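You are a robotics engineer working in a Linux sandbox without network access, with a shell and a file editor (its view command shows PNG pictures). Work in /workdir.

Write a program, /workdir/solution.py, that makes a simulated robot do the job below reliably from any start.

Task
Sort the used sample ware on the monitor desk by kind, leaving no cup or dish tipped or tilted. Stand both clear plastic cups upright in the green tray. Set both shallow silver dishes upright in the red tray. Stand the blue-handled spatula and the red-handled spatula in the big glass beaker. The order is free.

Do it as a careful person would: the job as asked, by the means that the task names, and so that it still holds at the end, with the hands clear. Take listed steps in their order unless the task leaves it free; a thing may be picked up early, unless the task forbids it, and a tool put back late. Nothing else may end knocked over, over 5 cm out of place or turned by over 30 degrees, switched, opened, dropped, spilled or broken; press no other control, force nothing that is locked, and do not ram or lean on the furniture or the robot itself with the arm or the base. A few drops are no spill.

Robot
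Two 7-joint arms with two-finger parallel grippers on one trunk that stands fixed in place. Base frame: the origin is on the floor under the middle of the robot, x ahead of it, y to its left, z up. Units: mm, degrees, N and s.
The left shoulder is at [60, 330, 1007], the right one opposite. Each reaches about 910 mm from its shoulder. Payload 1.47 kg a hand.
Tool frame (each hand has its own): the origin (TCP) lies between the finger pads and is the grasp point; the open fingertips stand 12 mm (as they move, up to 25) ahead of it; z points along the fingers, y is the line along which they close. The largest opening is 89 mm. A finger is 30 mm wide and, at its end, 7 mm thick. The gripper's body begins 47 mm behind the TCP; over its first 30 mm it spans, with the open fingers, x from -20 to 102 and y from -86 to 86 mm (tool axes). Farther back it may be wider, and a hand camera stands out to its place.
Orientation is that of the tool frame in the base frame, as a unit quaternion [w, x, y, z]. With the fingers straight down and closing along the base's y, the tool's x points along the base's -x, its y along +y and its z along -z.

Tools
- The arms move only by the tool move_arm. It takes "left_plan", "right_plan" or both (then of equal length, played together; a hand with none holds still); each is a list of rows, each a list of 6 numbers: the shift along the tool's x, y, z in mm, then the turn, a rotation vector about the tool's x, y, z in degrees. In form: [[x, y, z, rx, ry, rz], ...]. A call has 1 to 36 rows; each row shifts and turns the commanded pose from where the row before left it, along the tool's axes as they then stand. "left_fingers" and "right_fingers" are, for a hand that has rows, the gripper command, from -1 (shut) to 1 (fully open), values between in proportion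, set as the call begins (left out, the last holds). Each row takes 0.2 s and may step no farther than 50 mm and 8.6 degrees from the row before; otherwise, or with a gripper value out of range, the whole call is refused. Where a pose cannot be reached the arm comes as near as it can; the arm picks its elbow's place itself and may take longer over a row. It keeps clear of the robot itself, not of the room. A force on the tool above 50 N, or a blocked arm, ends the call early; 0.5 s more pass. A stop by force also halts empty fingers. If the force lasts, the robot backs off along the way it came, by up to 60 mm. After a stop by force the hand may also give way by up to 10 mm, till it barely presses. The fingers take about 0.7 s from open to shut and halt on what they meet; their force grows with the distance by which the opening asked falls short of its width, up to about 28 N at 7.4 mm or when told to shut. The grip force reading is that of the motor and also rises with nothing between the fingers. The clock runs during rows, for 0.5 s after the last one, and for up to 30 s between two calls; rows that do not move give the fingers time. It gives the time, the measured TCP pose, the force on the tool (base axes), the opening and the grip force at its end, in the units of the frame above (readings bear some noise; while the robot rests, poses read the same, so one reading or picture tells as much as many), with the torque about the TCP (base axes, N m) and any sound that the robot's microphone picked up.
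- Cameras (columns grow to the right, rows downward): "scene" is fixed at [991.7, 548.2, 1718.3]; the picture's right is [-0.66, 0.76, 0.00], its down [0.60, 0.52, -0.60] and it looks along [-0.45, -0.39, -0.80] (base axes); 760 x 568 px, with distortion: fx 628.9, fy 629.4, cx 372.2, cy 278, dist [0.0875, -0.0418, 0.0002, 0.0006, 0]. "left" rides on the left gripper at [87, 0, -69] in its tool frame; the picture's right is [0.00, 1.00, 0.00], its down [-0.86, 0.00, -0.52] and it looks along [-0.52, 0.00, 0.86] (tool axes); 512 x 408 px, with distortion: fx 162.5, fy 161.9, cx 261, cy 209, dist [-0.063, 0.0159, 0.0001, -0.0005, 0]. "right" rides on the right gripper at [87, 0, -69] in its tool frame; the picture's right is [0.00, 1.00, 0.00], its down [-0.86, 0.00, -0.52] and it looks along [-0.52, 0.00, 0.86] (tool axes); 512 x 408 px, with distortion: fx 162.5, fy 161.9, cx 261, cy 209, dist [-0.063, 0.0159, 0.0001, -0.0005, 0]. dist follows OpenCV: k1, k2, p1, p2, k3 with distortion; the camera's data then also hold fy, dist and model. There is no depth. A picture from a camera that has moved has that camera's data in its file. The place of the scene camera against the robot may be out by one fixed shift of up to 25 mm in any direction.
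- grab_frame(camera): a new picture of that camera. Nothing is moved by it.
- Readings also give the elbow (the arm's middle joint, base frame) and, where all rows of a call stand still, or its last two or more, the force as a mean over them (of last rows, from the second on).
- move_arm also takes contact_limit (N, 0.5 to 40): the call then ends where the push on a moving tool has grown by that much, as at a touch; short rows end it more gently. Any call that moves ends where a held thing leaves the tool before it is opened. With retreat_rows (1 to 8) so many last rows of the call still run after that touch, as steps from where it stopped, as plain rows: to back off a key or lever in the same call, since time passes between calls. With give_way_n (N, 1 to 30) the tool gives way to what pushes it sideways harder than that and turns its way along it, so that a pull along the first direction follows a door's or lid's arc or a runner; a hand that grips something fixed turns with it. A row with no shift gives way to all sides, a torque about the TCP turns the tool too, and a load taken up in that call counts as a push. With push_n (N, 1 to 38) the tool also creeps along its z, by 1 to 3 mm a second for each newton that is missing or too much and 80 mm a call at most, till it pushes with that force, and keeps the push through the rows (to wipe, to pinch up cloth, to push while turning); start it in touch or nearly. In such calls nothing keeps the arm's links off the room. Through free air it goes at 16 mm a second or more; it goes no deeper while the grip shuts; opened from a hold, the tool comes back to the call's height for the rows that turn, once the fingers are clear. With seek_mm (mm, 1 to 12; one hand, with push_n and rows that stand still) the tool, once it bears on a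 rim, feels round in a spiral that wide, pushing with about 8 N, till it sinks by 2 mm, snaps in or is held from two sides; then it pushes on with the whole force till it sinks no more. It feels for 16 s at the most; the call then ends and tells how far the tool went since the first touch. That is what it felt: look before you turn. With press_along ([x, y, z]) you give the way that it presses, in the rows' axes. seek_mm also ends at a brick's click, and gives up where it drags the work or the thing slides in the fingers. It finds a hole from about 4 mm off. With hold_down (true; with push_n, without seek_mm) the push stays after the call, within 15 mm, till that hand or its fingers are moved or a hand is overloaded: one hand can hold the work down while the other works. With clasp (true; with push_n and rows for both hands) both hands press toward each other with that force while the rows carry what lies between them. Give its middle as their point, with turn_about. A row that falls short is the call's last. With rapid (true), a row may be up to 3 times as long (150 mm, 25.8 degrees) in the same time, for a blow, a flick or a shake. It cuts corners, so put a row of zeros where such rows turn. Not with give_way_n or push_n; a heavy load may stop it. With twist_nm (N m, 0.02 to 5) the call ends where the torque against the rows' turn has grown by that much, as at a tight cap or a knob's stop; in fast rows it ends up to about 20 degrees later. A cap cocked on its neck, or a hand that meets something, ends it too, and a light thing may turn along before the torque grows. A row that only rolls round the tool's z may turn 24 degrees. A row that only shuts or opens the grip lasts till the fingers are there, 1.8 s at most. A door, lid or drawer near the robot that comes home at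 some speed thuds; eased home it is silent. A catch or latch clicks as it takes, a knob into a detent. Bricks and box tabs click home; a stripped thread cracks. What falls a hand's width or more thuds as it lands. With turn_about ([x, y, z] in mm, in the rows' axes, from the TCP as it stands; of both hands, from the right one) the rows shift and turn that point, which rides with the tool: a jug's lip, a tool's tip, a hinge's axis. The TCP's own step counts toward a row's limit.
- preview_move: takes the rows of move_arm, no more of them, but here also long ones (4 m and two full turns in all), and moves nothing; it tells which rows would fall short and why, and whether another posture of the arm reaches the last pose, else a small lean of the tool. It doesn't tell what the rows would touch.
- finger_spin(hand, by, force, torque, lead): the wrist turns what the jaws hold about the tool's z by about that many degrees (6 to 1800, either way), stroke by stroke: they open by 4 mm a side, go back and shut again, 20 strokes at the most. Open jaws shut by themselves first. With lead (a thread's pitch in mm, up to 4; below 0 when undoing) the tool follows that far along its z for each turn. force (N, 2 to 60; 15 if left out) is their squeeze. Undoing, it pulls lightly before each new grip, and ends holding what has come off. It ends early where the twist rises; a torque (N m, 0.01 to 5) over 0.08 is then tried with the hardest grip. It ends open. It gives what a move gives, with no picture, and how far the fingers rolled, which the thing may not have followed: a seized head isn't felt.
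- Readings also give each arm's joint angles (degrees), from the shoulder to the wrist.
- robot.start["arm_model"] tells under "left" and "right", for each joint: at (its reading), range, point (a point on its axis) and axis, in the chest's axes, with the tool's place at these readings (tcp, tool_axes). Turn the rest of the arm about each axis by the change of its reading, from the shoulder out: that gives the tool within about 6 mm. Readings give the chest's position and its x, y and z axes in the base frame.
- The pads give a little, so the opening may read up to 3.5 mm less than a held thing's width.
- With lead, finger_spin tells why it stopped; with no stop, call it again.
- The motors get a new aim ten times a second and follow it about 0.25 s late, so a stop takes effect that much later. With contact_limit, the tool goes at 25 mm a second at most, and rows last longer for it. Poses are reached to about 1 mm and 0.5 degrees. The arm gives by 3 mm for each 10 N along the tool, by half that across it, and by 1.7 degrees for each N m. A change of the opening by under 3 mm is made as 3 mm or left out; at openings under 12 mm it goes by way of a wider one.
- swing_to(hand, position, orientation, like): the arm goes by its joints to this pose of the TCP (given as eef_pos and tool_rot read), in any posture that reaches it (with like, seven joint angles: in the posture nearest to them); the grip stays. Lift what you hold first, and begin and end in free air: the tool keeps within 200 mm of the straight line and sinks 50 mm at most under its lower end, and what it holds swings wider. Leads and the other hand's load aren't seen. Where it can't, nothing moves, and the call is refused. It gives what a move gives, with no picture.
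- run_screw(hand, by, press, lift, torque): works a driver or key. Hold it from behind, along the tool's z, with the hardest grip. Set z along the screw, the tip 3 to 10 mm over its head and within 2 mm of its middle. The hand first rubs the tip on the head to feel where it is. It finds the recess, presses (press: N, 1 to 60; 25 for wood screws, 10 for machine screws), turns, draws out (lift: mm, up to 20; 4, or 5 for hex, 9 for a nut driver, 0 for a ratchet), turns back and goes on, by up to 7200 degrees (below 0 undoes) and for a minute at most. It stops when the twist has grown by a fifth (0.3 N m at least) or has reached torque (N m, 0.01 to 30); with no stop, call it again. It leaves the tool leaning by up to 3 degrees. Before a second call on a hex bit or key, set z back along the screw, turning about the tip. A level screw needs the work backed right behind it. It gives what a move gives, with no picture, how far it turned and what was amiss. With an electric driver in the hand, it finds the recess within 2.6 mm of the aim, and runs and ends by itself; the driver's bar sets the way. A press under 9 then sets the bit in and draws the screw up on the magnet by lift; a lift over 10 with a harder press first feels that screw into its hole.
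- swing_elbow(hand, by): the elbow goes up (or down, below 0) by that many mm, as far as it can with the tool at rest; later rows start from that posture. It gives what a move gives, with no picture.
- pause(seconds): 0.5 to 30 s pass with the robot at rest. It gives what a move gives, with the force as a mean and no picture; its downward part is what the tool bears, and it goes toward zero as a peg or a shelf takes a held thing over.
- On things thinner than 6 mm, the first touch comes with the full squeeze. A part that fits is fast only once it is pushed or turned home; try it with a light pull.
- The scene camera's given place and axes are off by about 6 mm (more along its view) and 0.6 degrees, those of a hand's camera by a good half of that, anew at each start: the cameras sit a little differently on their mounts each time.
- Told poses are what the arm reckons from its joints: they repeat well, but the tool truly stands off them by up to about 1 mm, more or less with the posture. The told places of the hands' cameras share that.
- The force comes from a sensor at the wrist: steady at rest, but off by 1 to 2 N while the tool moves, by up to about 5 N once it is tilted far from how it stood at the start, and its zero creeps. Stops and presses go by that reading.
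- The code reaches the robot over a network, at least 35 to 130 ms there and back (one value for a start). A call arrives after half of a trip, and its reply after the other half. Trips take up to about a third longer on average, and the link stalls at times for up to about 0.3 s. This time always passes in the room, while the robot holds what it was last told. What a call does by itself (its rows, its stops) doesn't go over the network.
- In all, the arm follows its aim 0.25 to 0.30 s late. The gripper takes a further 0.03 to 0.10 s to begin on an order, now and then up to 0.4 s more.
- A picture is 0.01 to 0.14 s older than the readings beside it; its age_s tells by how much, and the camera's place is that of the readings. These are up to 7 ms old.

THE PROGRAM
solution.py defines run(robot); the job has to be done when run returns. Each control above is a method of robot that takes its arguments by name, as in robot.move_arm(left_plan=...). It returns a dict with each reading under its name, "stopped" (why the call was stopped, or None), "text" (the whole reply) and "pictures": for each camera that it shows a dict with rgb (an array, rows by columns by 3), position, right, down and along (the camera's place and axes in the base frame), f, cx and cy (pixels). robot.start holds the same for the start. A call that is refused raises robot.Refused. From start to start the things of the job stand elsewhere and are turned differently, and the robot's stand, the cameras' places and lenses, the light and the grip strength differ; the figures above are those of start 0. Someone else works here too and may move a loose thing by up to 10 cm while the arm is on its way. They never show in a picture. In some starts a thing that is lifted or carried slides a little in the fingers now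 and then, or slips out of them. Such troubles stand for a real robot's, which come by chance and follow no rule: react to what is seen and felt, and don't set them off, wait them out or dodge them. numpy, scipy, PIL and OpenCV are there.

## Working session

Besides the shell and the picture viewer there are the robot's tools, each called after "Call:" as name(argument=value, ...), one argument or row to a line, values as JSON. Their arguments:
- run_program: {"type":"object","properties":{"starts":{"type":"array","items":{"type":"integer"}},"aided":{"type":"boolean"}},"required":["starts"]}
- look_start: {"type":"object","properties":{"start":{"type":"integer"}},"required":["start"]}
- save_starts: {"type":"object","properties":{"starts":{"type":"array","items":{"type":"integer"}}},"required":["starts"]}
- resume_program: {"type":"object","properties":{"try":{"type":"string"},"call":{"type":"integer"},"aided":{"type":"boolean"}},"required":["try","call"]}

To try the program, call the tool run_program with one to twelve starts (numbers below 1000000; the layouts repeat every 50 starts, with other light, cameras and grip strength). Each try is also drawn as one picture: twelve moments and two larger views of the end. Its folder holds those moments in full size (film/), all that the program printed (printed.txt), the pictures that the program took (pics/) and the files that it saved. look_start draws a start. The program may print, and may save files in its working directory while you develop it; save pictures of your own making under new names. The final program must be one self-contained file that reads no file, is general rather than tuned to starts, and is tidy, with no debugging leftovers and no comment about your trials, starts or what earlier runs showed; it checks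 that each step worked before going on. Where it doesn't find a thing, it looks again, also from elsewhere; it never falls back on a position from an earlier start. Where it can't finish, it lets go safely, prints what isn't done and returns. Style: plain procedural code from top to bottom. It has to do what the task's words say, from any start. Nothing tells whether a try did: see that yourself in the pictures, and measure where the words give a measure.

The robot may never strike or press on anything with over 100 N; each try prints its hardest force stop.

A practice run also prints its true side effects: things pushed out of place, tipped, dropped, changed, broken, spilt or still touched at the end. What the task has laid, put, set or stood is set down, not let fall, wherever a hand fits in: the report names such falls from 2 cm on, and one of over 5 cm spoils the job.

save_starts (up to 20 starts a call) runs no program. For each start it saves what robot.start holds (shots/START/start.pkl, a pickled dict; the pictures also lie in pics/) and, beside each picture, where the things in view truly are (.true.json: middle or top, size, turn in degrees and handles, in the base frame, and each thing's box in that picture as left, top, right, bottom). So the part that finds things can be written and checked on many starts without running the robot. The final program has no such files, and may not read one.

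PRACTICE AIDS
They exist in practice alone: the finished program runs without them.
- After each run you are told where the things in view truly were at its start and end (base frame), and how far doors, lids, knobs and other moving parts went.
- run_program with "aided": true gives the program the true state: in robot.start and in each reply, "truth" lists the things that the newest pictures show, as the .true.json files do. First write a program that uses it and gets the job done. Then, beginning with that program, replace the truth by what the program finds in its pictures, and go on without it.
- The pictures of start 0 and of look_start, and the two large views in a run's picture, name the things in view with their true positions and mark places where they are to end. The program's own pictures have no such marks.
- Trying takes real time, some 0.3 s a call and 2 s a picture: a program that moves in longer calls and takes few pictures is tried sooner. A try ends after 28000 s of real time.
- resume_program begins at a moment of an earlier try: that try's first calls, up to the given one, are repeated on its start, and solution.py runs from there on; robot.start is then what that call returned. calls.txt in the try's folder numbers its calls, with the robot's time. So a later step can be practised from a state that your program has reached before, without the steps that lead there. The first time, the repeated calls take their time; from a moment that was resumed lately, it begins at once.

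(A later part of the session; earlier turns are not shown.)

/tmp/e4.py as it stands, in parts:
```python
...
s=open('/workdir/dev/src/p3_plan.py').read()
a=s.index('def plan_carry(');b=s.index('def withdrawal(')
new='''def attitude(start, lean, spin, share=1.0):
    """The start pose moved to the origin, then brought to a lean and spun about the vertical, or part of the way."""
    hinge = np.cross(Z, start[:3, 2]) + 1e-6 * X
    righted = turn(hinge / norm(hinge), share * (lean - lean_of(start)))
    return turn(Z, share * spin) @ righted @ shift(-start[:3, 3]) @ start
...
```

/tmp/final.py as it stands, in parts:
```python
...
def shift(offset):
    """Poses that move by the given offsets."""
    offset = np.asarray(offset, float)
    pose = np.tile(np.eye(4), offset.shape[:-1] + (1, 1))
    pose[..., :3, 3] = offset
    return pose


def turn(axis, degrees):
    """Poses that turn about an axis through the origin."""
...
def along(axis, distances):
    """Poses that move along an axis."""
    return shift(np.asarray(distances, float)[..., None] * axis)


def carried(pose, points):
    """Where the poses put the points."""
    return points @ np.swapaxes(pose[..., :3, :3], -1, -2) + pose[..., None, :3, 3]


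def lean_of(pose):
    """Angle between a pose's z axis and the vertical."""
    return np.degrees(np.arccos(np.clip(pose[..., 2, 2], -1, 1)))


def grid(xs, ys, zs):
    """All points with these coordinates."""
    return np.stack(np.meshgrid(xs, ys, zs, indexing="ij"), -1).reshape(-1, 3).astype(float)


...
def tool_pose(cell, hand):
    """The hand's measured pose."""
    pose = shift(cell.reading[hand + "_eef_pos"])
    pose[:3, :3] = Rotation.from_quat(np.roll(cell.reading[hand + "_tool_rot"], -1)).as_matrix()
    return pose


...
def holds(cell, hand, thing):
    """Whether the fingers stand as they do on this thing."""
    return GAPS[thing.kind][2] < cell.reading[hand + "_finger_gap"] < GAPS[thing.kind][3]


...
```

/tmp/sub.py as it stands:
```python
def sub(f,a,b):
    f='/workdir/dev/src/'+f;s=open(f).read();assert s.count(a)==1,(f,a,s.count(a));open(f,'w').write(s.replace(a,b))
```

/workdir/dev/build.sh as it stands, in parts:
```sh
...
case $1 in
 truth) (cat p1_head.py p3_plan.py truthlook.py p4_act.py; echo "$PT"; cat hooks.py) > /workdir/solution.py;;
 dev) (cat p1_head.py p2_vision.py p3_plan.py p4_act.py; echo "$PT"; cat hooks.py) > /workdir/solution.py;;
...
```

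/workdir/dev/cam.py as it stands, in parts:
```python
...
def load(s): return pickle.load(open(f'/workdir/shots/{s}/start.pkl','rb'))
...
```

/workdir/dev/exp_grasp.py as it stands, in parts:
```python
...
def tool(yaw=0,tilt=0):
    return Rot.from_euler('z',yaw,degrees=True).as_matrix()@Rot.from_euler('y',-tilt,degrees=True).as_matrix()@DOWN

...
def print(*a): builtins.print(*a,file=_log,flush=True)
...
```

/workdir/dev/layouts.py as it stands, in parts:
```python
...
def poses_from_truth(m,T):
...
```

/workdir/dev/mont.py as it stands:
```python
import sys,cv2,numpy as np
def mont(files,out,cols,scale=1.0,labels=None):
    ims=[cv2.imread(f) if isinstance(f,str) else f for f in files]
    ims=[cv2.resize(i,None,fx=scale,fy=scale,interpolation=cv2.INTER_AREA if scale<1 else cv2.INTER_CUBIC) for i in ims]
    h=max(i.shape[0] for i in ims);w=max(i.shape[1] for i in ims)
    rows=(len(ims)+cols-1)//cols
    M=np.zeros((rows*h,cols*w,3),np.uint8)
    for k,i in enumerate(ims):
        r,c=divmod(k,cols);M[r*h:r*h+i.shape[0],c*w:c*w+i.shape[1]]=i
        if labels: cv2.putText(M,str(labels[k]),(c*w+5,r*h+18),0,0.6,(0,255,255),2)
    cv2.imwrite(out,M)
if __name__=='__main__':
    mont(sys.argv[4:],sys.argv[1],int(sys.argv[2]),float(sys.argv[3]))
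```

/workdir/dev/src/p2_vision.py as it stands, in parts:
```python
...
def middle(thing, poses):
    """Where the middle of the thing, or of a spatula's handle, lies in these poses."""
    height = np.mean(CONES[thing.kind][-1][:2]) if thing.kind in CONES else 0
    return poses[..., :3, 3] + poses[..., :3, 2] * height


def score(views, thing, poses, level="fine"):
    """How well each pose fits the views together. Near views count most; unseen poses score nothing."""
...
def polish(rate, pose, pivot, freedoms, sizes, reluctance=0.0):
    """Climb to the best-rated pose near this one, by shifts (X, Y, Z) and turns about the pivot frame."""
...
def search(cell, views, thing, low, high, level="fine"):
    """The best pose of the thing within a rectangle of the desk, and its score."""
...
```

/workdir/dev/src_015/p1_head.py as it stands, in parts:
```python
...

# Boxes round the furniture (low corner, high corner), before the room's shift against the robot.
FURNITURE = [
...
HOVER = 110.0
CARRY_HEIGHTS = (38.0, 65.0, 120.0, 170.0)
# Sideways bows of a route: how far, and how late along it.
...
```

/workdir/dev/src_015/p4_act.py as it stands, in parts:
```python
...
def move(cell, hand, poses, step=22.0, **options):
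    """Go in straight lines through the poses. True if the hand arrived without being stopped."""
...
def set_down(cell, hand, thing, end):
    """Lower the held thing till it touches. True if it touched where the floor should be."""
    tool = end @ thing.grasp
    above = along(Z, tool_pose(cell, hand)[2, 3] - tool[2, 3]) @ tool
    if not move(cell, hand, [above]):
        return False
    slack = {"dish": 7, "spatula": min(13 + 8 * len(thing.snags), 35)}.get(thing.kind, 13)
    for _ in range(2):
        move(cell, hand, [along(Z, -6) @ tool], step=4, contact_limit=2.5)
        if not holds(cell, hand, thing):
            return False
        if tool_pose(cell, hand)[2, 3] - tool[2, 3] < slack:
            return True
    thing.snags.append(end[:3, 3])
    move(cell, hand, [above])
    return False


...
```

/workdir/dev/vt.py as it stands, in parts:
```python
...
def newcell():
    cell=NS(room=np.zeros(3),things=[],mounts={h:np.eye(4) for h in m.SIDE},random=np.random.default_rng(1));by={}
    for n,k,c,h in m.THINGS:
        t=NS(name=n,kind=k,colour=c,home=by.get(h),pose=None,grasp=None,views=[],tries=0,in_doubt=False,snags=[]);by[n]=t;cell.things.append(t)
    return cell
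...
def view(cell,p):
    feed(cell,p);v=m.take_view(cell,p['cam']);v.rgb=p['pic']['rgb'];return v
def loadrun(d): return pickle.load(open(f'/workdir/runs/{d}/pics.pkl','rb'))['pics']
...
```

View /workdir/runs/017_start105/film.png

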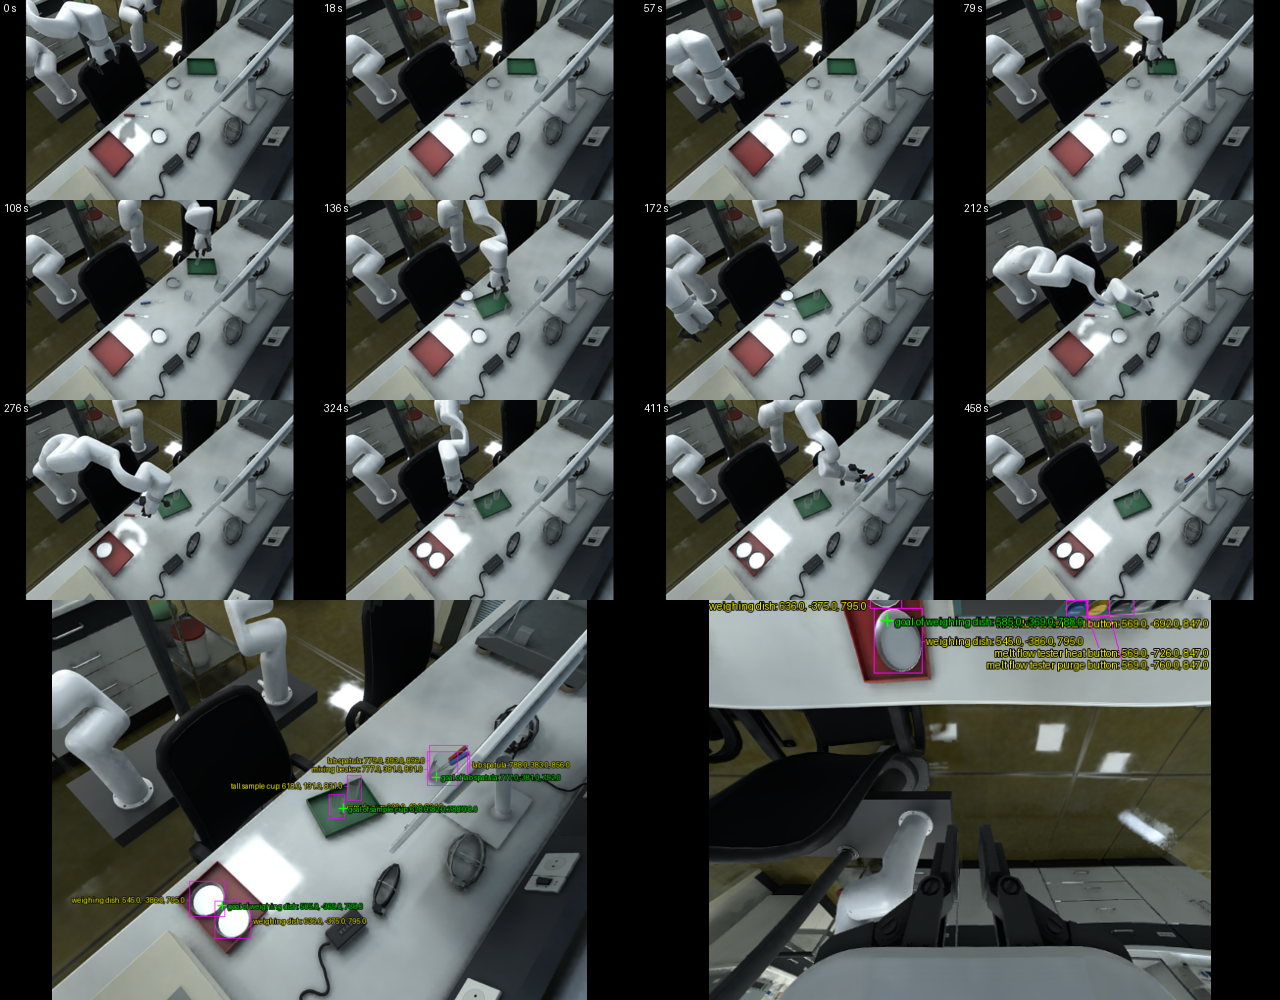

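```bash
cd /workdir; python - <<'E'
import glob,re
for f in sorted(glob.glob('runs/*/log.txt')):
    cur=None;seq=[]
    for l in open(f):
        m=re.match(r'> put (tall|short) cup',l)
        if m: cur='tall' if m[1]=='tall' else 'cup';seq=[];last=None;continue
        if cur and l.startswith('< put'):
            if seq and (max(s[0] for s in seq)-min(s[0] for s in seq)>4 or any(s[3]for s in seq)): print(f.split('/')[1],cur,[(s[0],s[1],s[2])+(('OUT',) if s[3] else ()) for s in seq][:9])
            cur=None
        if cur:
            m=re.search(r't(\d+) move \w \[(-?\d+), (-?\d+), (\d+)\].*gap ([\d.]+)',l);t=re.search(r'\b'+cur+r'\((-?\d+),(-?\d+),(\d+) y-?\d+ t(\d+)',l)
            if m and t and float(m[5])<55 and not (seq and seq[-1][3]): seq.append((int(m[4])-int(t[3]),int(t[4]),int(m[1]),'left the tool' in l or float(m[5])<(33 if cur=='tall' else 41)))
E
cat dev/vt.py
```

```text
011_start17 cup [(24, 0, 119), (62, 0, 123, 'OUT')]
011_start24 tall [(30, 1, 77), (92, 87, 80, 'OUT')]
011_start24 tall [(9, 88, 494), (17, 38, 499), (17, 25, 504), (17, 25, 506), (16, 25, 511), (17, 26, 516)]
012_start22 cup [(23, 1, 118), (-1, 15, 123), (-1, 15, 126), (-2, 15, 127), (-2, 15, 130)]
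015_start67 tall [(29, 0, 86), (24, 0, 92), (25, 0, 95), (24, 0, 99)]
016_start73 tall [(30, 0, 75), (90, 82, 79, 'OUT')]
016_start73 tall [(12, 88, 290), (29, 38, 295), (28, 1, 297), (27, 1, 301)]
017_start105 tall [(31, 1, 73), (47, 3, 79), (63, 4, 82), (63, 4, 84), (63, 2, 91), (63, 3, 93), (63, 2, 95), (63, 2, 100), (63, 3, 102)]
"offline harness for vision"
import sys,time,types,pickle,numpy as np,cv2,os
sys.path.insert(0,'/workdir/dev')
from layouts import poses_from_truth
from mont import mont
m=types.ModuleType('m');exec(compile(''.join(open(f'/workdir/dev/src/{f}.py').read() for f in('p1_head','p2_vision','p3_plan','p4_act')),'/tmp/all.py','exec'),m.__dict__)
open('/tmp/all.py','w').write(''.join(open(f'/workdir/dev/src/{f}.py').read() for f in('p1_head','p2_vision','p3_plan','p4_act')))
np.set_printoptions(suppress=True,precision=1,linewidth=200)
NS=types.SimpleNamespace
def newcell():
    cell=NS(room=np.zeros(3),things=[],mounts={h:np.eye(4) for h in m.SIDE},random=np.random.default_rng(1));by={}
    for n,k,c,h in m.THINGS:
        t=NS(name=n,kind=k,colour=c,home=by.get(h),pose=None,grasp=None,views=[],tries=0,in_doubt=False,snags=[]);by[n]=t;cell.things.append(t)
    return cell
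def feed(cell,p):
    cell.reading=p['rep'];cell.robot=NS(grab_frame=lambda camera:{'pictures':{camera:p['pic']}})
def view(cell,p):
    feed(cell,p);v=m.take_view(cell,p['cam']);v.rgb=p['pic']['rgb'];return v
def loadrun(d): return pickle.load(open(f'/workdir/runs/{d}/pics.pkl','rb'))['pics']
def err(t,T):
    "distance to the nearest true thing of that kind"
    if t.pose is None: return None
    P,_=poses_from_truth(m,T);L=P.get(t.name if t.kind=='tray' else t.kind,[])
    if not L: return np.nan
    d=[np.linalg.norm((m.middle(t,t.pose)-m.middle(t,p))[:2]) for p in L];return min(d)
def draw(v,items,k=2):
    im=v.rgb[:,:,::-1].astype(np.float32);im=(255*(im/255)**0.8*(0.6+0.4*v.open[...,None])).astype(np.uint8);im=cv2.resize(im,None,fx=k,fy=k,interpolation=cv2.INTER_CUBIC)
    for t,pose,col in items:
        if pose is None: continue
        P,D,W=m.outline(t.kind,m.carried(np.linalg.inv(pose),v.camera[None,:3,3]))
        u,w,_=m.pixels(v,m.carried(pose[None],P))
        for a,b,c in zip(u[0],w[0],W[0]):
            if c>0.05 and abs(a)<999 and abs(b)<999: cv2.circle(im,(int((a*k+(k-1)/2)*8),int((b*k+(k-1)/2)*8)),7,col,-1,cv2.LINE_AA,3)
    return im
```

```bash
cd /workdir; python - <<'E'
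import pickle,numpy as np,cv2
P=pickle.load(open('runs/017_start105/pics.pkl','rb'))['pics']
ims=[cv2.resize(P[i]['pic']['rgb'][130:340,150:370],None,fx=2,fy=2,interpolation=cv2.INTER_CUBIC) for i in (11,12,13,14,21,23)]
cv2.imwrite('/tmp/a.png',np.vstack([np.hstack(ims[:3]),np.hstack(ims[3:])])[...,::-1])
E
```

```text
(no output)
```

View /tmp/a.png

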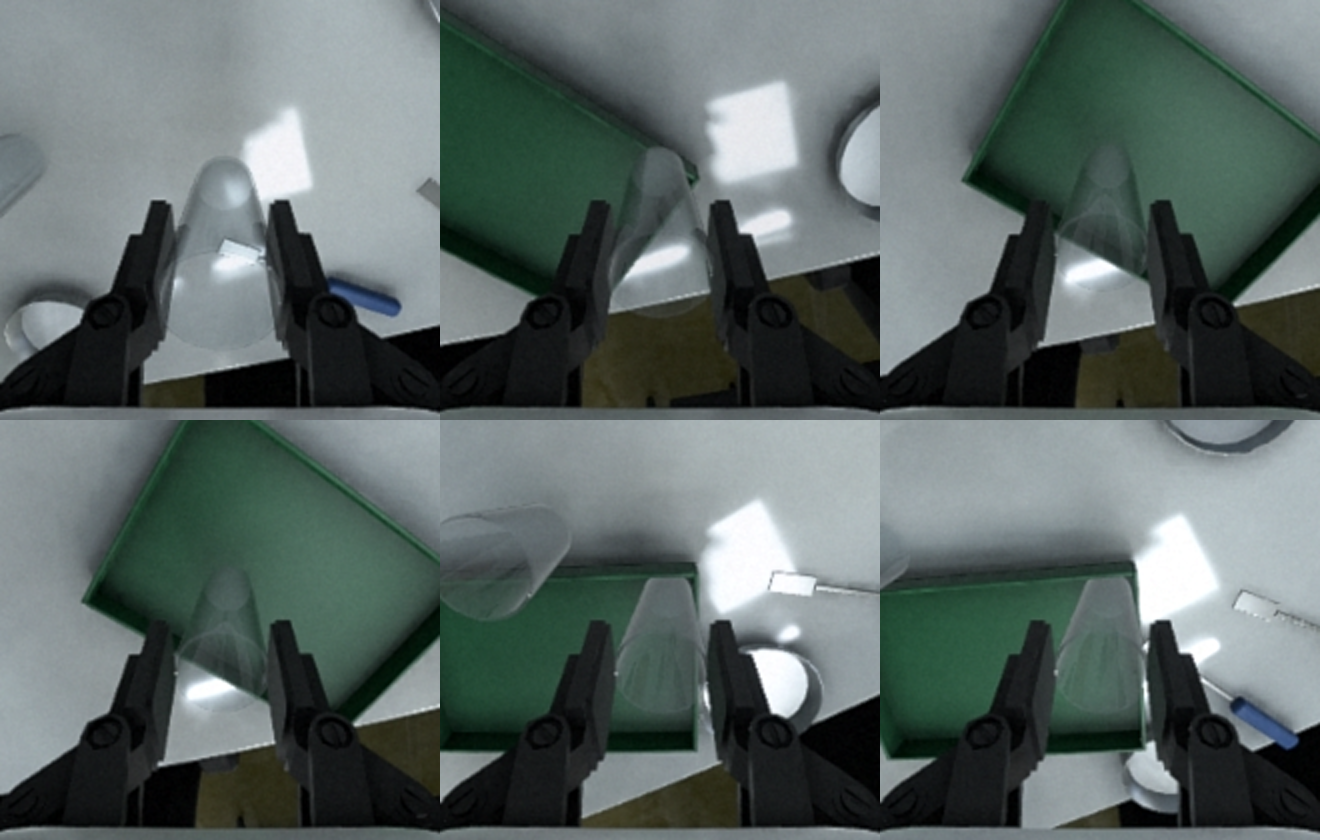

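```bash
cd /workdir; export OMP_NUM_THREADS=1 OPENBLAS_NUM_THREADS=1; sed -n '/^def poses_from_truth/,$p' dev/layouts.py; ls runs | tr '\n' ' ' | fold -w 200; python - <<'E'
import pickle
P=pickle.load(open('runs/017_start105/pics.pkl','rb'))['pics']
print([p['tag'] for p in P[8:16]]);print([t for t in P[13]['truth'] if 'cup' in t['name']])
E
```

```text
def poses_from_truth(m,T):
    "name -> list of poses"
    out={};room=None
    for t in T:
        if 'size' not in t: continue
        c=np.array(t.get('centre',t.get('top')),float);n=t['name']
        if n=='computer monitor': room=np.r_[c[:2]-[935,385],0];continue
        k={'sample cup':'short cup','tall sample cup':'tall cup','mixing beaker':'beaker','weighing dish':'dish','lab spatula':'spatula','passed tray':'green tray','rejected tray':'red tray'}.get(n)
        if not k: continue
        if 'tray' in k: P=m.shift([c[0],c[1],785])@m.turn(m.Z,t['yaw'])
        else:
            h=m.CONES[k][-1][1]
            if k=='spatula': P=m.shift(c)@m.turn(m.Z,t['yaw']+180)@m.turn(m.Y,90-min(t['tilt'],180-t['tilt']))@m.along(m.Z,-75)
            else: P=m.shift(c)@m.turn(m.Z,t['yaw'] if t['tilt']>3 else 0)@m.turn(m.Y,t['tilt'])@m.along(m.Z,-h/2-0.4)
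        if not any(np.linalg.norm(P[:3,3]-Q[:3,3])<4 for Q in out.get(k,[])): out.setdefault(k,[]).append(P)
    return out,room
003_start0 004_start0 005_start0 005_start1 005_start10 005_start11 005_start2 005_start3 005_start4 005_start5 005_start6 005_start7 005_start8 005_start9 006_start0 007_start0 008_start0 009_start0 
010_start1 010_start10 010_start11 010_start12 010_start2 010_start3 010_start4 010_start5 010_start6 010_start7 010_start8 010_start9 011_start13 011_start14 011_start15 011_start16 011_start17 011_s
tart18 011_start19 011_start20 011_start21 011_start22 011_start23 011_start24 012_start22 012_start24 012_start25 012_start26 012_start27 012_start28 012_start29 012_start72 013_start50 013_start51 0
13_start52 013_start53 013_start54 013_start55 013_start56 013_start57 013_start58 013_start59 013_start60 013_start61 014_start54 014_start56 014_start59 014_start60 014_start61 014_start62 014_start
63 014_start64 015_start56 015_start65 015_start66 015_start67 015_start68 015_start69 015_start70 015_start71 016_start100 016_start73 016_start74 016_start75 016_start76 016_start77 016_start78 016_
start79 017_start101 017_start102 017_start103 017_start104 017_start105 017_start106 017_start107 017_start108 ['take tall cup', 'take tall cup', 'take tall cup', 'put tall cup', 'carry left tall cup True', 'carry left tall cup True', 'set_down left tall cup', 'carry left tall cup True']
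[{'name': 'tall sample cup', 'centre': [588.0, 492.0, 832.0], 'size': [40.0, 38.0, 85.0], 'yaw': 21.0, 'tilt': 4, 'foot_top_z': [788.0, 876.0]}, {'name': 'sample cup', 'centre': [674.0, 176.0, 821.0], 'size': [48.0, 46.0, 72.0], 'yaw': 1.0, 'tilt': 0, 'foot_top_z': [785.0, 857.0]}]
```

```bash
cd /workdir; export OMP_NUM_THREADS=1 OPENBLAS_NUM_THREADS=1; cat > /tmp/h1.py <<'E'
import sys,glob,re; sys.path.insert(0,'/workdir/dev')
from vt import *
from numpy.linalg import norm,inv
TN={'short cup':'sample cup','tall cup':'tall sample cup','dish':'weighing dish','spatula':'lab spatula'}
D=[]
for d in sorted(os.listdir('/workdir/runs')):
    if d<'010' or not os.path.exists(f'/workdir/runs/{d}/pics.pkl'): continue
    P=loadrun(d);cell=newcell();last=None
    for i,p in enumerate(P):
        tag=p['tag'];h=p['cam']
        if not p['truth'] or tag.startswith('survey'): last=None;continue
        mm=re.search(r'(tall cup|short cup|\w+ dish|\w+ spatula)',tag)
        if not mm: continue
        name=mm[1];t=[t for t in cell.things if t.name==name][0];cell.reading=p['rep'];T=m.tool_pose(cell,h)
        L=[x for x in p['truth'] if x['name']==TN[t.kind] and 'centre' in x]
        if not L: continue
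        x=min(L,key=lambda x:norm(np.array(x['centre'])-T[:3,3]));c=m.carried(inv(T),np.array([x['centre']],float))[0]
        if tag.startswith('take'): last=(T,c,x,i);continue
        if last is None or not m.holds(cell,h,t) or norm(c)>90: continue
        q=poses_from_truth(m,[last[2]])[0][t.kind][0]
        D.append(dict(run=d,i=i,i0=last[3],name=name,kind=t.kind,grasp=inv(q)@last[0],c0=last[1],c=c,tilt=x['tilt'],tilt0=last[2]['tilt'],p=p,T=T))
pickle.dump(D,open('/tmp/held.pkl','wb'))
import collections;print(collections.Counter(e['kind'] for e in D))
for k in TN:
    for e in D:
        if e['kind']==k and norm(e['c']-e['c0'])>(4 if k!='dish' else 6): print(k,e['run'],e['i']-e['i0'],np.round(e['c']-e['c0']),'tilt',e['tilt0'],e['tilt'],'model %.0f'%m.lean_of(e['T']@inv(e['grasp'])))
E
python /tmp/h1.py | cut -c1-120 | head -150
```

```text
Counter({'spatula': 416, 'dish': 362, 'tall cup': 198, 'short cup': 175})
short cup 012_start22 2 [  2.   1. -25.] tilt 0 15 model 0
short cup 012_start22 3 [  1.   2. -25.] tilt 0 15 model 0
short cup 012_start27 1 [1. 4. 1.] tilt 0 1 model 0
short cup 012_start27 2 [0. 4. 1.] tilt 0 1 model 1
tall cup 015_start67 2 [ 0.  0. -5.] tilt 0 0 model 0
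tall cup 015_start67 3 [ 1.  1. -5.] tilt 0 0 model 0
tall cup 017_start105 2 [-4. -4. 16.] tilt 0 3 model 0
tall cup 017_start105 3 [-10.   0.  32.] tilt 0 4 model 0
tall cup 017_start105 4 [-11.  -0.  32.] tilt 0 3 model 0
tall cup 017_start105 5 [-10.  -1.  31.] tilt 0 2 model 0
tall cup 017_start105 6 [-12.  -1.  32.] tilt 0 2 model 0
tall cup 017_start105 7 [-12.   0.  32.] tilt 0 2 model 0
tall cup 017_start105 8 [-12.  -0.  32.] tilt 0 2 model 0
tall cup 017_start105 9 [-11.  -1.  32.] tilt 0 2 model 0
tall cup 017_start105 10 [-13.  -1.  32.] tilt 0 2 model 0
tall cup 017_start105 11 [-13.   0.  30.] tilt 0 2 model 1
tall cup 017_start105 12 [-13.  -0.  31.] tilt 0 2 model 0
tall cup 017_start105 13 [-13.  -0.  31.] tilt 0 2 model 0
tall cup 017_start105 14 [-13.   0.  31.] tilt 0 2 model 0
tall cup 017_start105 15 [-13.   0.  31.] tilt 0 3 model 0
tall cup 017_start105 16 [-14.  -0.  31.] tilt 0 3 model 0
tall cup 017_start105 17 [-14.   0.  31.] tilt 0 3 model 0
spatula 011_start17 1 [-67.  49.  25.] tilt 0 1 model 90
spatula 011_start17 2 [-66.  49.  24.] tilt 0 41 model 60
spatula 011_start17 3 [-66.  49.  24.] tilt 0 72 model 43
spatula 011_start17 3 [-1.  4.  3.] tilt 0 73 model 18
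spatula 011_start22 2 [-1.  1.  4.] tilt 0 49 model 44
spatula 011_start22 3 [-1.  2.  4.] tilt 0 75 model 18
spatula 012_start24 2 [-6.  2. 22.] tilt 180 116 model 44
spatula 012_start24 3 [-6.  1. 23.] tilt 180 91 model 18
spatula 012_start29 2 [ 2. -6.  2.] tilt 0 62 model 28
spatula 012_start29 3 [ 4. -6.  1.] tilt 0 71 model 18
spatula 012_start72 2 [-1. -2. 10.] tilt 0 58 model 39
spatula 012_start72 3 [-0. -2. 10.] tilt 0 78 model 19
spatula 013_start52 3 [3. 4. 0.] tilt 0 72 model 18
spatula 013_start61 2 [-1.  1.  4.] tilt 0 54 model 38
spatula 013_start61 3 [-1.  1.  4.] tilt 0 54 model 38
spatula 013_start61 4 [-1.  1.  4.] tilt 0 63 model 30
spatula 013_start61 5 [-1.  2.  4.] tilt 0 74 model 18
spatula 013_start61 11 [-2. -8.  2.] tilt 0 46 model 64
spatula 013_start61 12 [-1. -9.  3.] tilt 0 45 model 64
spatula 014_start60 2 [0. 1. 4.] tilt 0 57 model 35
spatula 014_start60 3 [1. 1. 4.] tilt 0 88 model 5
spatula 014_start63 3 [-1.  4.  1.] tilt 0 85 model 5
spatula 015_start67 1 [ 69. -48.  19.] tilt 0 0 model 90
spatula 015_start67 2 [ 69. -50.  19.] tilt 0 42 model 58
spatula 015_start67 3 [ 69. -50.  19.] tilt 0 85 model 39
spatula 016_start73 2 [-0.  0.  5.] tilt 0 65 model 29
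spatula 016_start73 3 [ 2. -0.  6.] tilt 0 88 model 5
spatula 016_start74 1 [ 0.  0. 11.] tilt 0 5 model 90
spatula 016_start74 2 [ 0.  0. 11.] tilt 0 60 model 35
spatula 016_start74 3 [-0.  0. 11.] tilt 0 82 model 13
spatula 017_start103 2 [-0. -0.  4.] tilt 0 34 model 60
spatula 017_start103 3 [-1. -1.  5.] tilt 0 88 model 5
spatula 017_start105 3 [ 0. -5.  0.] tilt 0 85 model 5
```

```bash
cd /workdir; python - <<'E'
import glob,re,collections
C=collections.Counter();ex=[]
for f in sorted(glob.glob('runs/01[3-7]*/log.txt')):
    L=open(f).read().split('\n')
    for i,l in enumerate(L):
        m=re.match(r' > set_down \w+ \w+ (\w+)',l)
        if m:
            j=i+1
            while not L[j].startswith(' < set_down'): j+=1
            mv=[(int(re.search(r'(\d+)\]',x)[1]),'STOP' in x) for x in L[i+1:j] if ' move ' in x]
            key=(m[1],tuple('S' if s else '-' for z,s in mv[1:]),L[j].split()[-2]);C[key]+=1
            if len(mv)>2: ex.append((f.split('/')[1],m[1],mv))
for k in sorted(C): print(k,C[k])
for e in ex: print(e)
E
grep -n -A22 "> put short cup" runs/012_start22/log.txt | cut -c1-200 | head -40
```

```text
('cup', ('-',), 'True') 1
('cup', ('S',), 'True') 81
('cup', ('S', 'S', '-'), 'False') 5
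('dish', ('S',), 'True') 83
('spatula', ('-',), 'True') 1
('spatula', ('S',), 'True') 92
('spatula', ('S', 'S', '-'), 'False') 3
('013_start61', 'spatula', [(1023, False), (941, True), (941, True), (1022, False)])
('013_start61', 'spatula', [(1023, False), (941, True), (941, True), (1022, False)])
('013_start61', 'spatula', [(1023, False), (942, True), (942, True), (1024, False)])
('017_start105', 'cup', [(895, False), (895, True), (895, True), (895, False)])
('017_start105', 'cup', [(896, False), (894, True), (894, True), (895, False)])
('017_start105', 'cup', [(897, False), (894, True), (894, True), (896, False)])
('017_start105', 'cup', [(896, False), (894, True), (894, True), (896, False)])
('017_start105', 'cup', [(896, False), (894, True), (894, True), (896, False)])
79:> put short cup
80- #58 t118 move l [561, 26, 882]  gap 43.6  cup(561,27,859 y-47 t1)
81- #59 pic 18 left 
82- > carry left short cup True
83-  #60 t123 move l [609, 260, 883] [9, 17, -4, 112, 13, 45, -58] gap 41.6  cup(608,263,884 y-54 t15)
84-  #61 pic 19 left 
85-  #62 t126 move l [637, 390, 883]  gap 41.6  cup(636,393,884 y-60 t15)
86-  #63 pic 20 left 
87- < carry left short cup True [635.9 390.8 788. ] (1s)
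88- > set_down left short cup
89-  #64 t127 move l [635, 391, 882]  gap 41.6  cup(634,394,884 y-60 t15)
90-  #65 t130 move l [636, 391, 842] [-4, 26, -6, 104, 17, 47, -80] gap 41.6  cup(636,393,844 y-60 t15)
91- < set_down left short cup True (0s)
92- #66 t132 move l [636, 391, 842]  gap 68.4  cup(639,386,824 y-60 t0)
93- #67 t133 move l [626, 408, 950]  gap 68.4  
94- #68 pic 21 left 
95-    ~ short cup  MOVED 16 (639,386,824 l0) r0.64 e0
96-< put short cup home=True doubt=False (2s)
97-< plan_pick first dish True right cost 14.6 z [ 33.   -8.9 -94. ] x [25.9 96.6  0. ] (3s)
98-< plan_pick second dish True right cost 12.5 z [ 33.   -8.9 -94. ] x [25.9 96.6  0. ] (3s)
99-< plan_pick red spatula True left cost 16.0 z [   0.    0. -100.] x [97.1 24.1  0. ] (4s)
100-< plan_pick blue spatula True left cost 12.7 z [ 25.8   2.1 -96.6] x [96.3  7.8 25.9] (6s)
101-> take second dish
```

```bash
cd /workdir; export OMP_NUM_THREADS=1 OPENBLAS_NUM_THREADS=1; cat > /tmp/h2.py <<'E'
import sys; sys.path.insert(0,'/workdir/dev')
from vt import *
from numpy.linalg import norm,inv
D=[e for e in pickle.load(open('/tmp/held.pkl','rb')) if 'cup' in e['kind']]
cell=newcell();R=[]
for e in D:
    t=[t for t in cell.things if t.name==e['name']][0];v=view(cell,e['p']);tool=e['T']
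    pose0=tool@inv(e['grasp']);pads=tool@m.along(m.Z,17)
    if m.lean_of(inv(e['grasp'])@m.DOWN)>60 and 0: continue
    rate=lambda P:m.score([v],t,P)
    r0=m.polish(rate,pose0,pads,np.eye(6)[[0,1,2,4]],(1,),0.0)[1]
    S=np.arange(-36,31,2)
    G=pads@m.turn(m.Y,np.arange(-16,17,4))[:,None,None]@m.shift(m.grid(np.arange(-8,9,2),[-2,0,2],[0]))[:,None]@inv(pads)@pose0@m.along(m.Z,S)
    r=rate(G.reshape(-1,4,4)).reshape(G.shape[:3])
    r=r-0.003*np.abs(np.arange(-16,17,4))[:,None,None]-0.006*np.abs(m.grid(np.arange(-8,9,2),[-2,0,2],[0])[:,0])[:,None]
    prof=r.max((0,1));near=prof[np.abs(S)<=4].max();far=prof[np.abs(S)>8].max()
    best=G.reshape(-1,4,4)[r.argmax()];cerr=norm(m.carried(inv(tool),m.middle(t,best)[None])[0]-e['c'])
    R.append((far-near,near,far,S[prof.argmax()],norm(e['c']-e['c0']),cerr,e['run'],e['i'],e['kind'],rate(pose0[None])[0]))
R.sort(key=lambda x:-x[0])
for x in R[:40]: print('d %.2f near %.2f far %.2f S %d true %.0f err %.0f %s %d %s r0 %.2f'%x)
print([('%.2f'%x[0],x[6],x[7]) for x in R[40:] if x[4]>8]);print(np.percentile([x[1] for x in R],[1,5,25,50,90])*100,np.percentile([x[2] for x in R if x[4]<8],[50,90,99])*100)
E
time python /tmp/h2.py
```

```text
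d 0.21 near 0.32 far 0.52 S -28 true 34 err 4 017_start105 26 tall cup r0 0.18
d 0.16 near 0.04 far 0.19 S -24 true 1 err 27 016_start73 45 tall cup r0 -0.07
d 0.15 near 0.30 far 0.45 S -10 true 1 err 9 016_start76 12 tall cup r0 0.23
d 0.14 near 0.33 far 0.47 S -18 true 33 err 15 017_start105 22 tall cup r0 0.23
d 0.13 near -0.06 far 0.07 S -34 true 0 err 34 016_start73 43 tall cup r0 -0.08
d 0.13 near 0.34 far 0.47 S -18 true 33 err 15 017_start105 23 tall cup r0 0.24
d 0.13 near 0.03 far 0.15 S -28 true 1 err 27 011_start24 66 tall cup r0 -0.03
d 0.13 near 0.01 far 0.14 S -26 true 0 err 27 011_start24 65 tall cup r0 -0.01
d 0.13 near 0.34 far 0.47 S -30 true 34 err 3 017_start105 25 tall cup r0 0.20
d 0.12 near 0.27 far 0.39 S 8 true 1 err 9 014_start64 13 tall cup r0 0.13
d 0.12 near 0.21 far 0.32 S -28 true 34 err 5 017_start105 19 tall cup r0 0.10
d 0.12 near 0.23 far 0.35 S -32 true 34 err 2 017_start105 16 tall cup r0 0.13
d 0.12 near 0.34 far 0.46 S -26 true 34 err 7 017_start105 24 tall cup r0 0.20
d 0.11 near 0.20 far 0.31 S -32 true 33 err 4 017_start105 15 tall cup r0 0.14
d 0.11 near 0.36 far 0.47 S -16 true 33 err 16 017_start105 27 tall cup r0 0.29
d 0.10 near 0.01 far 0.11 S -32 true 1 err 30 011_start24 69 tall cup r0 -0.02
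d 0.10 near 0.01 far 0.11 S -32 true 1 err 31 011_start24 68 tall cup r0 -0.03
d 0.10 near -0.00 far 0.10 S -28 true 0 err 30 011_start24 71 tall cup r0 -0.04
d 0.10 near 0.41 far 0.51 S -20 true 1 err 20 017_start104 11 tall cup r0 0.32
d 0.10 near 0.38 far 0.48 S -26 true 33 err 7 017_start105 21 tall cup r0 0.20
d 0.10 near 0.37 far 0.46 S -32 true 1 err 33 014_start54 11 tall cup r0 0.31
d 0.09 near 0.01 far 0.10 S -32 true 1 err 31 011_start24 70 tall cup r0 -0.04
d 0.09 near 0.24 far 0.33 S -28 true 34 err 6 017_start105 20 tall cup r0 0.09
d 0.09 near -0.01 far 0.07 S -28 true 1 err 27 016_start73 44 tall cup r0 -0.08
d 0.09 near 0.32 far 0.41 S -14 true 3 err 15 012_start27 12 tall cup r0 0.19
d 0.09 near 0.26 far 0.34 S -24 true 33 err 8 017_start105 13 tall cup r0 0.22
d 0.09 near 0.27 far 0.35 S -22 true 17 err 8 017_start105 12 tall cup r0 0.20
d 0.09 near 0.03 far 0.12 S -30 true 1 err 31 011_start24 67 tall cup r0 -0.05
d 0.09 near 0.35 far 0.43 S -36 true 1 err 34 011_start20 12 tall cup r0 0.08
d 0.09 near 0.04 far 0.13 S -36 true 1 err 37 011_start24 64 tall cup r0 -0.05
d 0.08 near 0.48 far 0.55 S -30 true 1 err 31 016_start100 11 tall cup r0 0.27
d 0.08 near 0.20 far 0.28 S -36 true 25 err 59 012_start22 19 short cup r0 0.04
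d 0.08 near 0.38 far 0.45 S -8 true 1 err 9 015_start56 19 short cup r0 0.24
d 0.08 near 0.31 far 0.38 S -30 true 34 err 4 017_start105 17 tall cup r0 0.20
d 0.07 near 0.47 far 0.54 S -16 true 1 err 16 011_start20 18 short cup r0 0.25
d 0.07 near 0.31 far 0.38 S -10 true 2 err 10 016_start76 13 tall cup r0 0.21
d 0.07 near 0.34 far 0.41 S -36 true 2 err 34 011_start24 24 short cup r0 0.18
d 0.07 near 0.32 far 0.39 S -6 true 1 err 6 011_start20 13 tall cup r0 0.17
d 0.07 near 0.45 far 0.52 S -16 true 1 err 17 015_start70 18 short cup r0 0.39
d 0.07 near 0.39 far 0.46 S -30 true 0 err 30 016_start75 18 short cup r0 0.21
[('0.06', '017_start105', 18), ('0.05', '017_start105', 14), ('-0.06', '012_start22', 20)]
[ 0.9 20.3 32.  37.5 48.5] [34.2 45.3 51.5]
real	1m51.062s
user	1m45.435s
sys	0m7.717s
```

```bash
cd /workdir; export OMP_NUM_THREADS=1 OPENBLAS_NUM_THREADS=1; python - <<'E'
exec(open('/tmp/sub.py').read())
sub('p1_head.py','CARRY_HEIGHTS = (38.0, 65.0, 120.0, 170.0)','CARRY_HEIGHTS = (48.0, 70.0, 120.0, 170.0)')
sub('p1_head.py','''# Boxes round the furniture''','''# A held thing may have slid between the fingers: how much earlier and later than reckoned it may touch down.
TOUCH_RANGE = {"short cup": (42, 28), "tall cup": (42, 28), "dish": (7, 6), "spatula": (13, 8)}

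# Boxes round the furniture''')
sub('p4_act.py','''    slack = {"dish": 7, "spatula": min(13 + 8 * len(thing.snags), 35)}.get(thing.kind, 13)
    for _ in range(2):
        move(cell, hand, [along(Z, -6) @ tool], step=4, contact_limit=2.5)
        if not holds(cell, hand, thing):
            return False
        if tool_pose(cell, hand)[2, 3] - tool[2, 3] < slack:
''','''    early, late = TOUCH_RANGE[thing.kind]
    if thing.kind == "spatula":
        early += min(8 * len(thing.snags), 22)
    for _ in range(2):
        move(cell, hand, [along(Z, -late) @ tool], step=4, contact_limit=2.5)
        if not holds(cell, hand, thing):
            return False
        if tool_pose(cell, hand)[2, 3] - tool[2, 3] < early:
''')
E
dev/build.sh dev; sed -n '/> put second dish/,/< survey/p' runs/017_start103/log.txt | grep -v "swin\|pic" | cut -c1-330 | head -30; grep -n -B8 -A3 "< carry left blue spatula True None" runs/017_start103/log.txt | cut -c1-200; grep -n "DOUBT" runs/017_start10[134]/log.txt | cut -c1-200
```

```text
1239 /workdir/solution.py
> put second dish
 #119 t214 move r [687, -88, 852]  gap 7.2  dish(710,-129,831 y-90 t1)
 > carry right second dish True
  #121 t219 move r [631, -264, 881] [18, 23, -6, 103, -22, 53, 6] gap 7.2  dish(646,-309,859 y-99 t1)
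  #123 t221 move r [537, -298, 880]  gap 0.0 STOP 8 (right hand): the held thing left the tool; the commanded pose is no F[0.3, -0.8, 0.2] dish(598,-359,808 y-92 t24)
 < carry right second dish True None (1s)
 #124 t222 move r [537, -298, 880]  gap 14.8  
 #125 t224 move r [526, -262, 983]  gap 14.8  
< put second dish home=False doubt=True (1s)
> survey 
< survey  green tray:(622,503,785 l0) r0.92 e2 red tray:(518,-292,785 l0) r0.83 e1 beaker:(757,186,831 l0) r0.61 e1 tall cup:(586,522,830 l0) r0.49 e1 short cup:(656,486,824 l0) r0.54 e1 first dish:(502,177,792 l0) r0.68 e1 second dish:(597,-358,806 l20) r0.59 e2 red spatula:(598,44,791 l90) r0.71 e1 blue spatula:(612,-77,791 l9
> put second dish
 #213 t376 move r [558, -358, 881]  gap 6.4  dish(595,-360,848 y-92 t18)
 > carry right second dish True
  #215 t383 move r [551, -317, 852] [36, 30, -37, 102, 8, 72, 59] gap 6.8  dish(511,-339,834 y118 t2)
 < carry right second dish True [ 508.1 -338.7  788. ] (1s)
 > set_down right second dish
  #217 t385 move r [551, -315, 852]  gap 6.4  dish(511,-337,834 y118 t2)
  #218 t388 move r [550, -316, 814] [35, 34, -35, 102, 10, 68, 58] gap 6.4 STOP 11 (right hand): the force on the tool changed by as much as was asked F[0.3, -0.4, -0.4] dish(510,-338,797 y118 t2)
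 < set_down right second dish True (0s)
 #219 t389 move r [550, -316, 815]  gap 14.8  dish(511,-338,795 y118 t0)
 #220 t391 move r [583, -298, 917]  gap 14.8  
    ~ second dish  MOVED 110 (511,-337,796 l0) r0.73 e1
< put second dish home=True doubt=False (2s)
> take red spatula
 #226 t413 move l [606, 5, 921]  gap 36.4  
 #227 t414 move l [607, 4, 921]  gap 36.4  
    ~ red spatula   (598,43,791 l90) r0.67 e2
 #229 t416 move l [603, 20, 858]  gap 36.4  
    ~ red spatula   (598,43,791 l90) r0.61 e2
354-< take blue spatula True (1s)
355-> put blue spatula
356- #258 t466 move l [616, -78, 850]  gap 14.0  spat(568,-80,828 y-178 t0)
357- #259 pic 86 left 
358- > carry left blue spatula True
359-  #260 t472 move l [658, 202, 975] [56, 16, -34, 115, -76, 42, -64] gap 14.0  spat(655,199,923 y-146 t61)
360-  #261 pic 87 left 
361-     ~ red spatula  MOVED 37 (730,205,891 l33) r0.51 e6
362: < carry left blue spatula True None (1s)
363- #262 pic 88 left 
364- > carry left blue spatula True
365-  #263 t479 move l [711, 290, 1023] [52, 24, -38, 108, -86, 49, -55] gap 14.0  spat(718,296,971 y-137 t76)
runs/017_start101/log.txt:204:    ~ beaker DOUBT  (748,11,831 l0) r0.14 e1
runs/017_start103/log.txt:72:    ~ short cup DOUBT  (663,225,821 l0) r0.07 e53
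runs/017_start104/log.txt:207:    ~ short cup DOUBT  (618,391,824 l0) r0.09 e1
```

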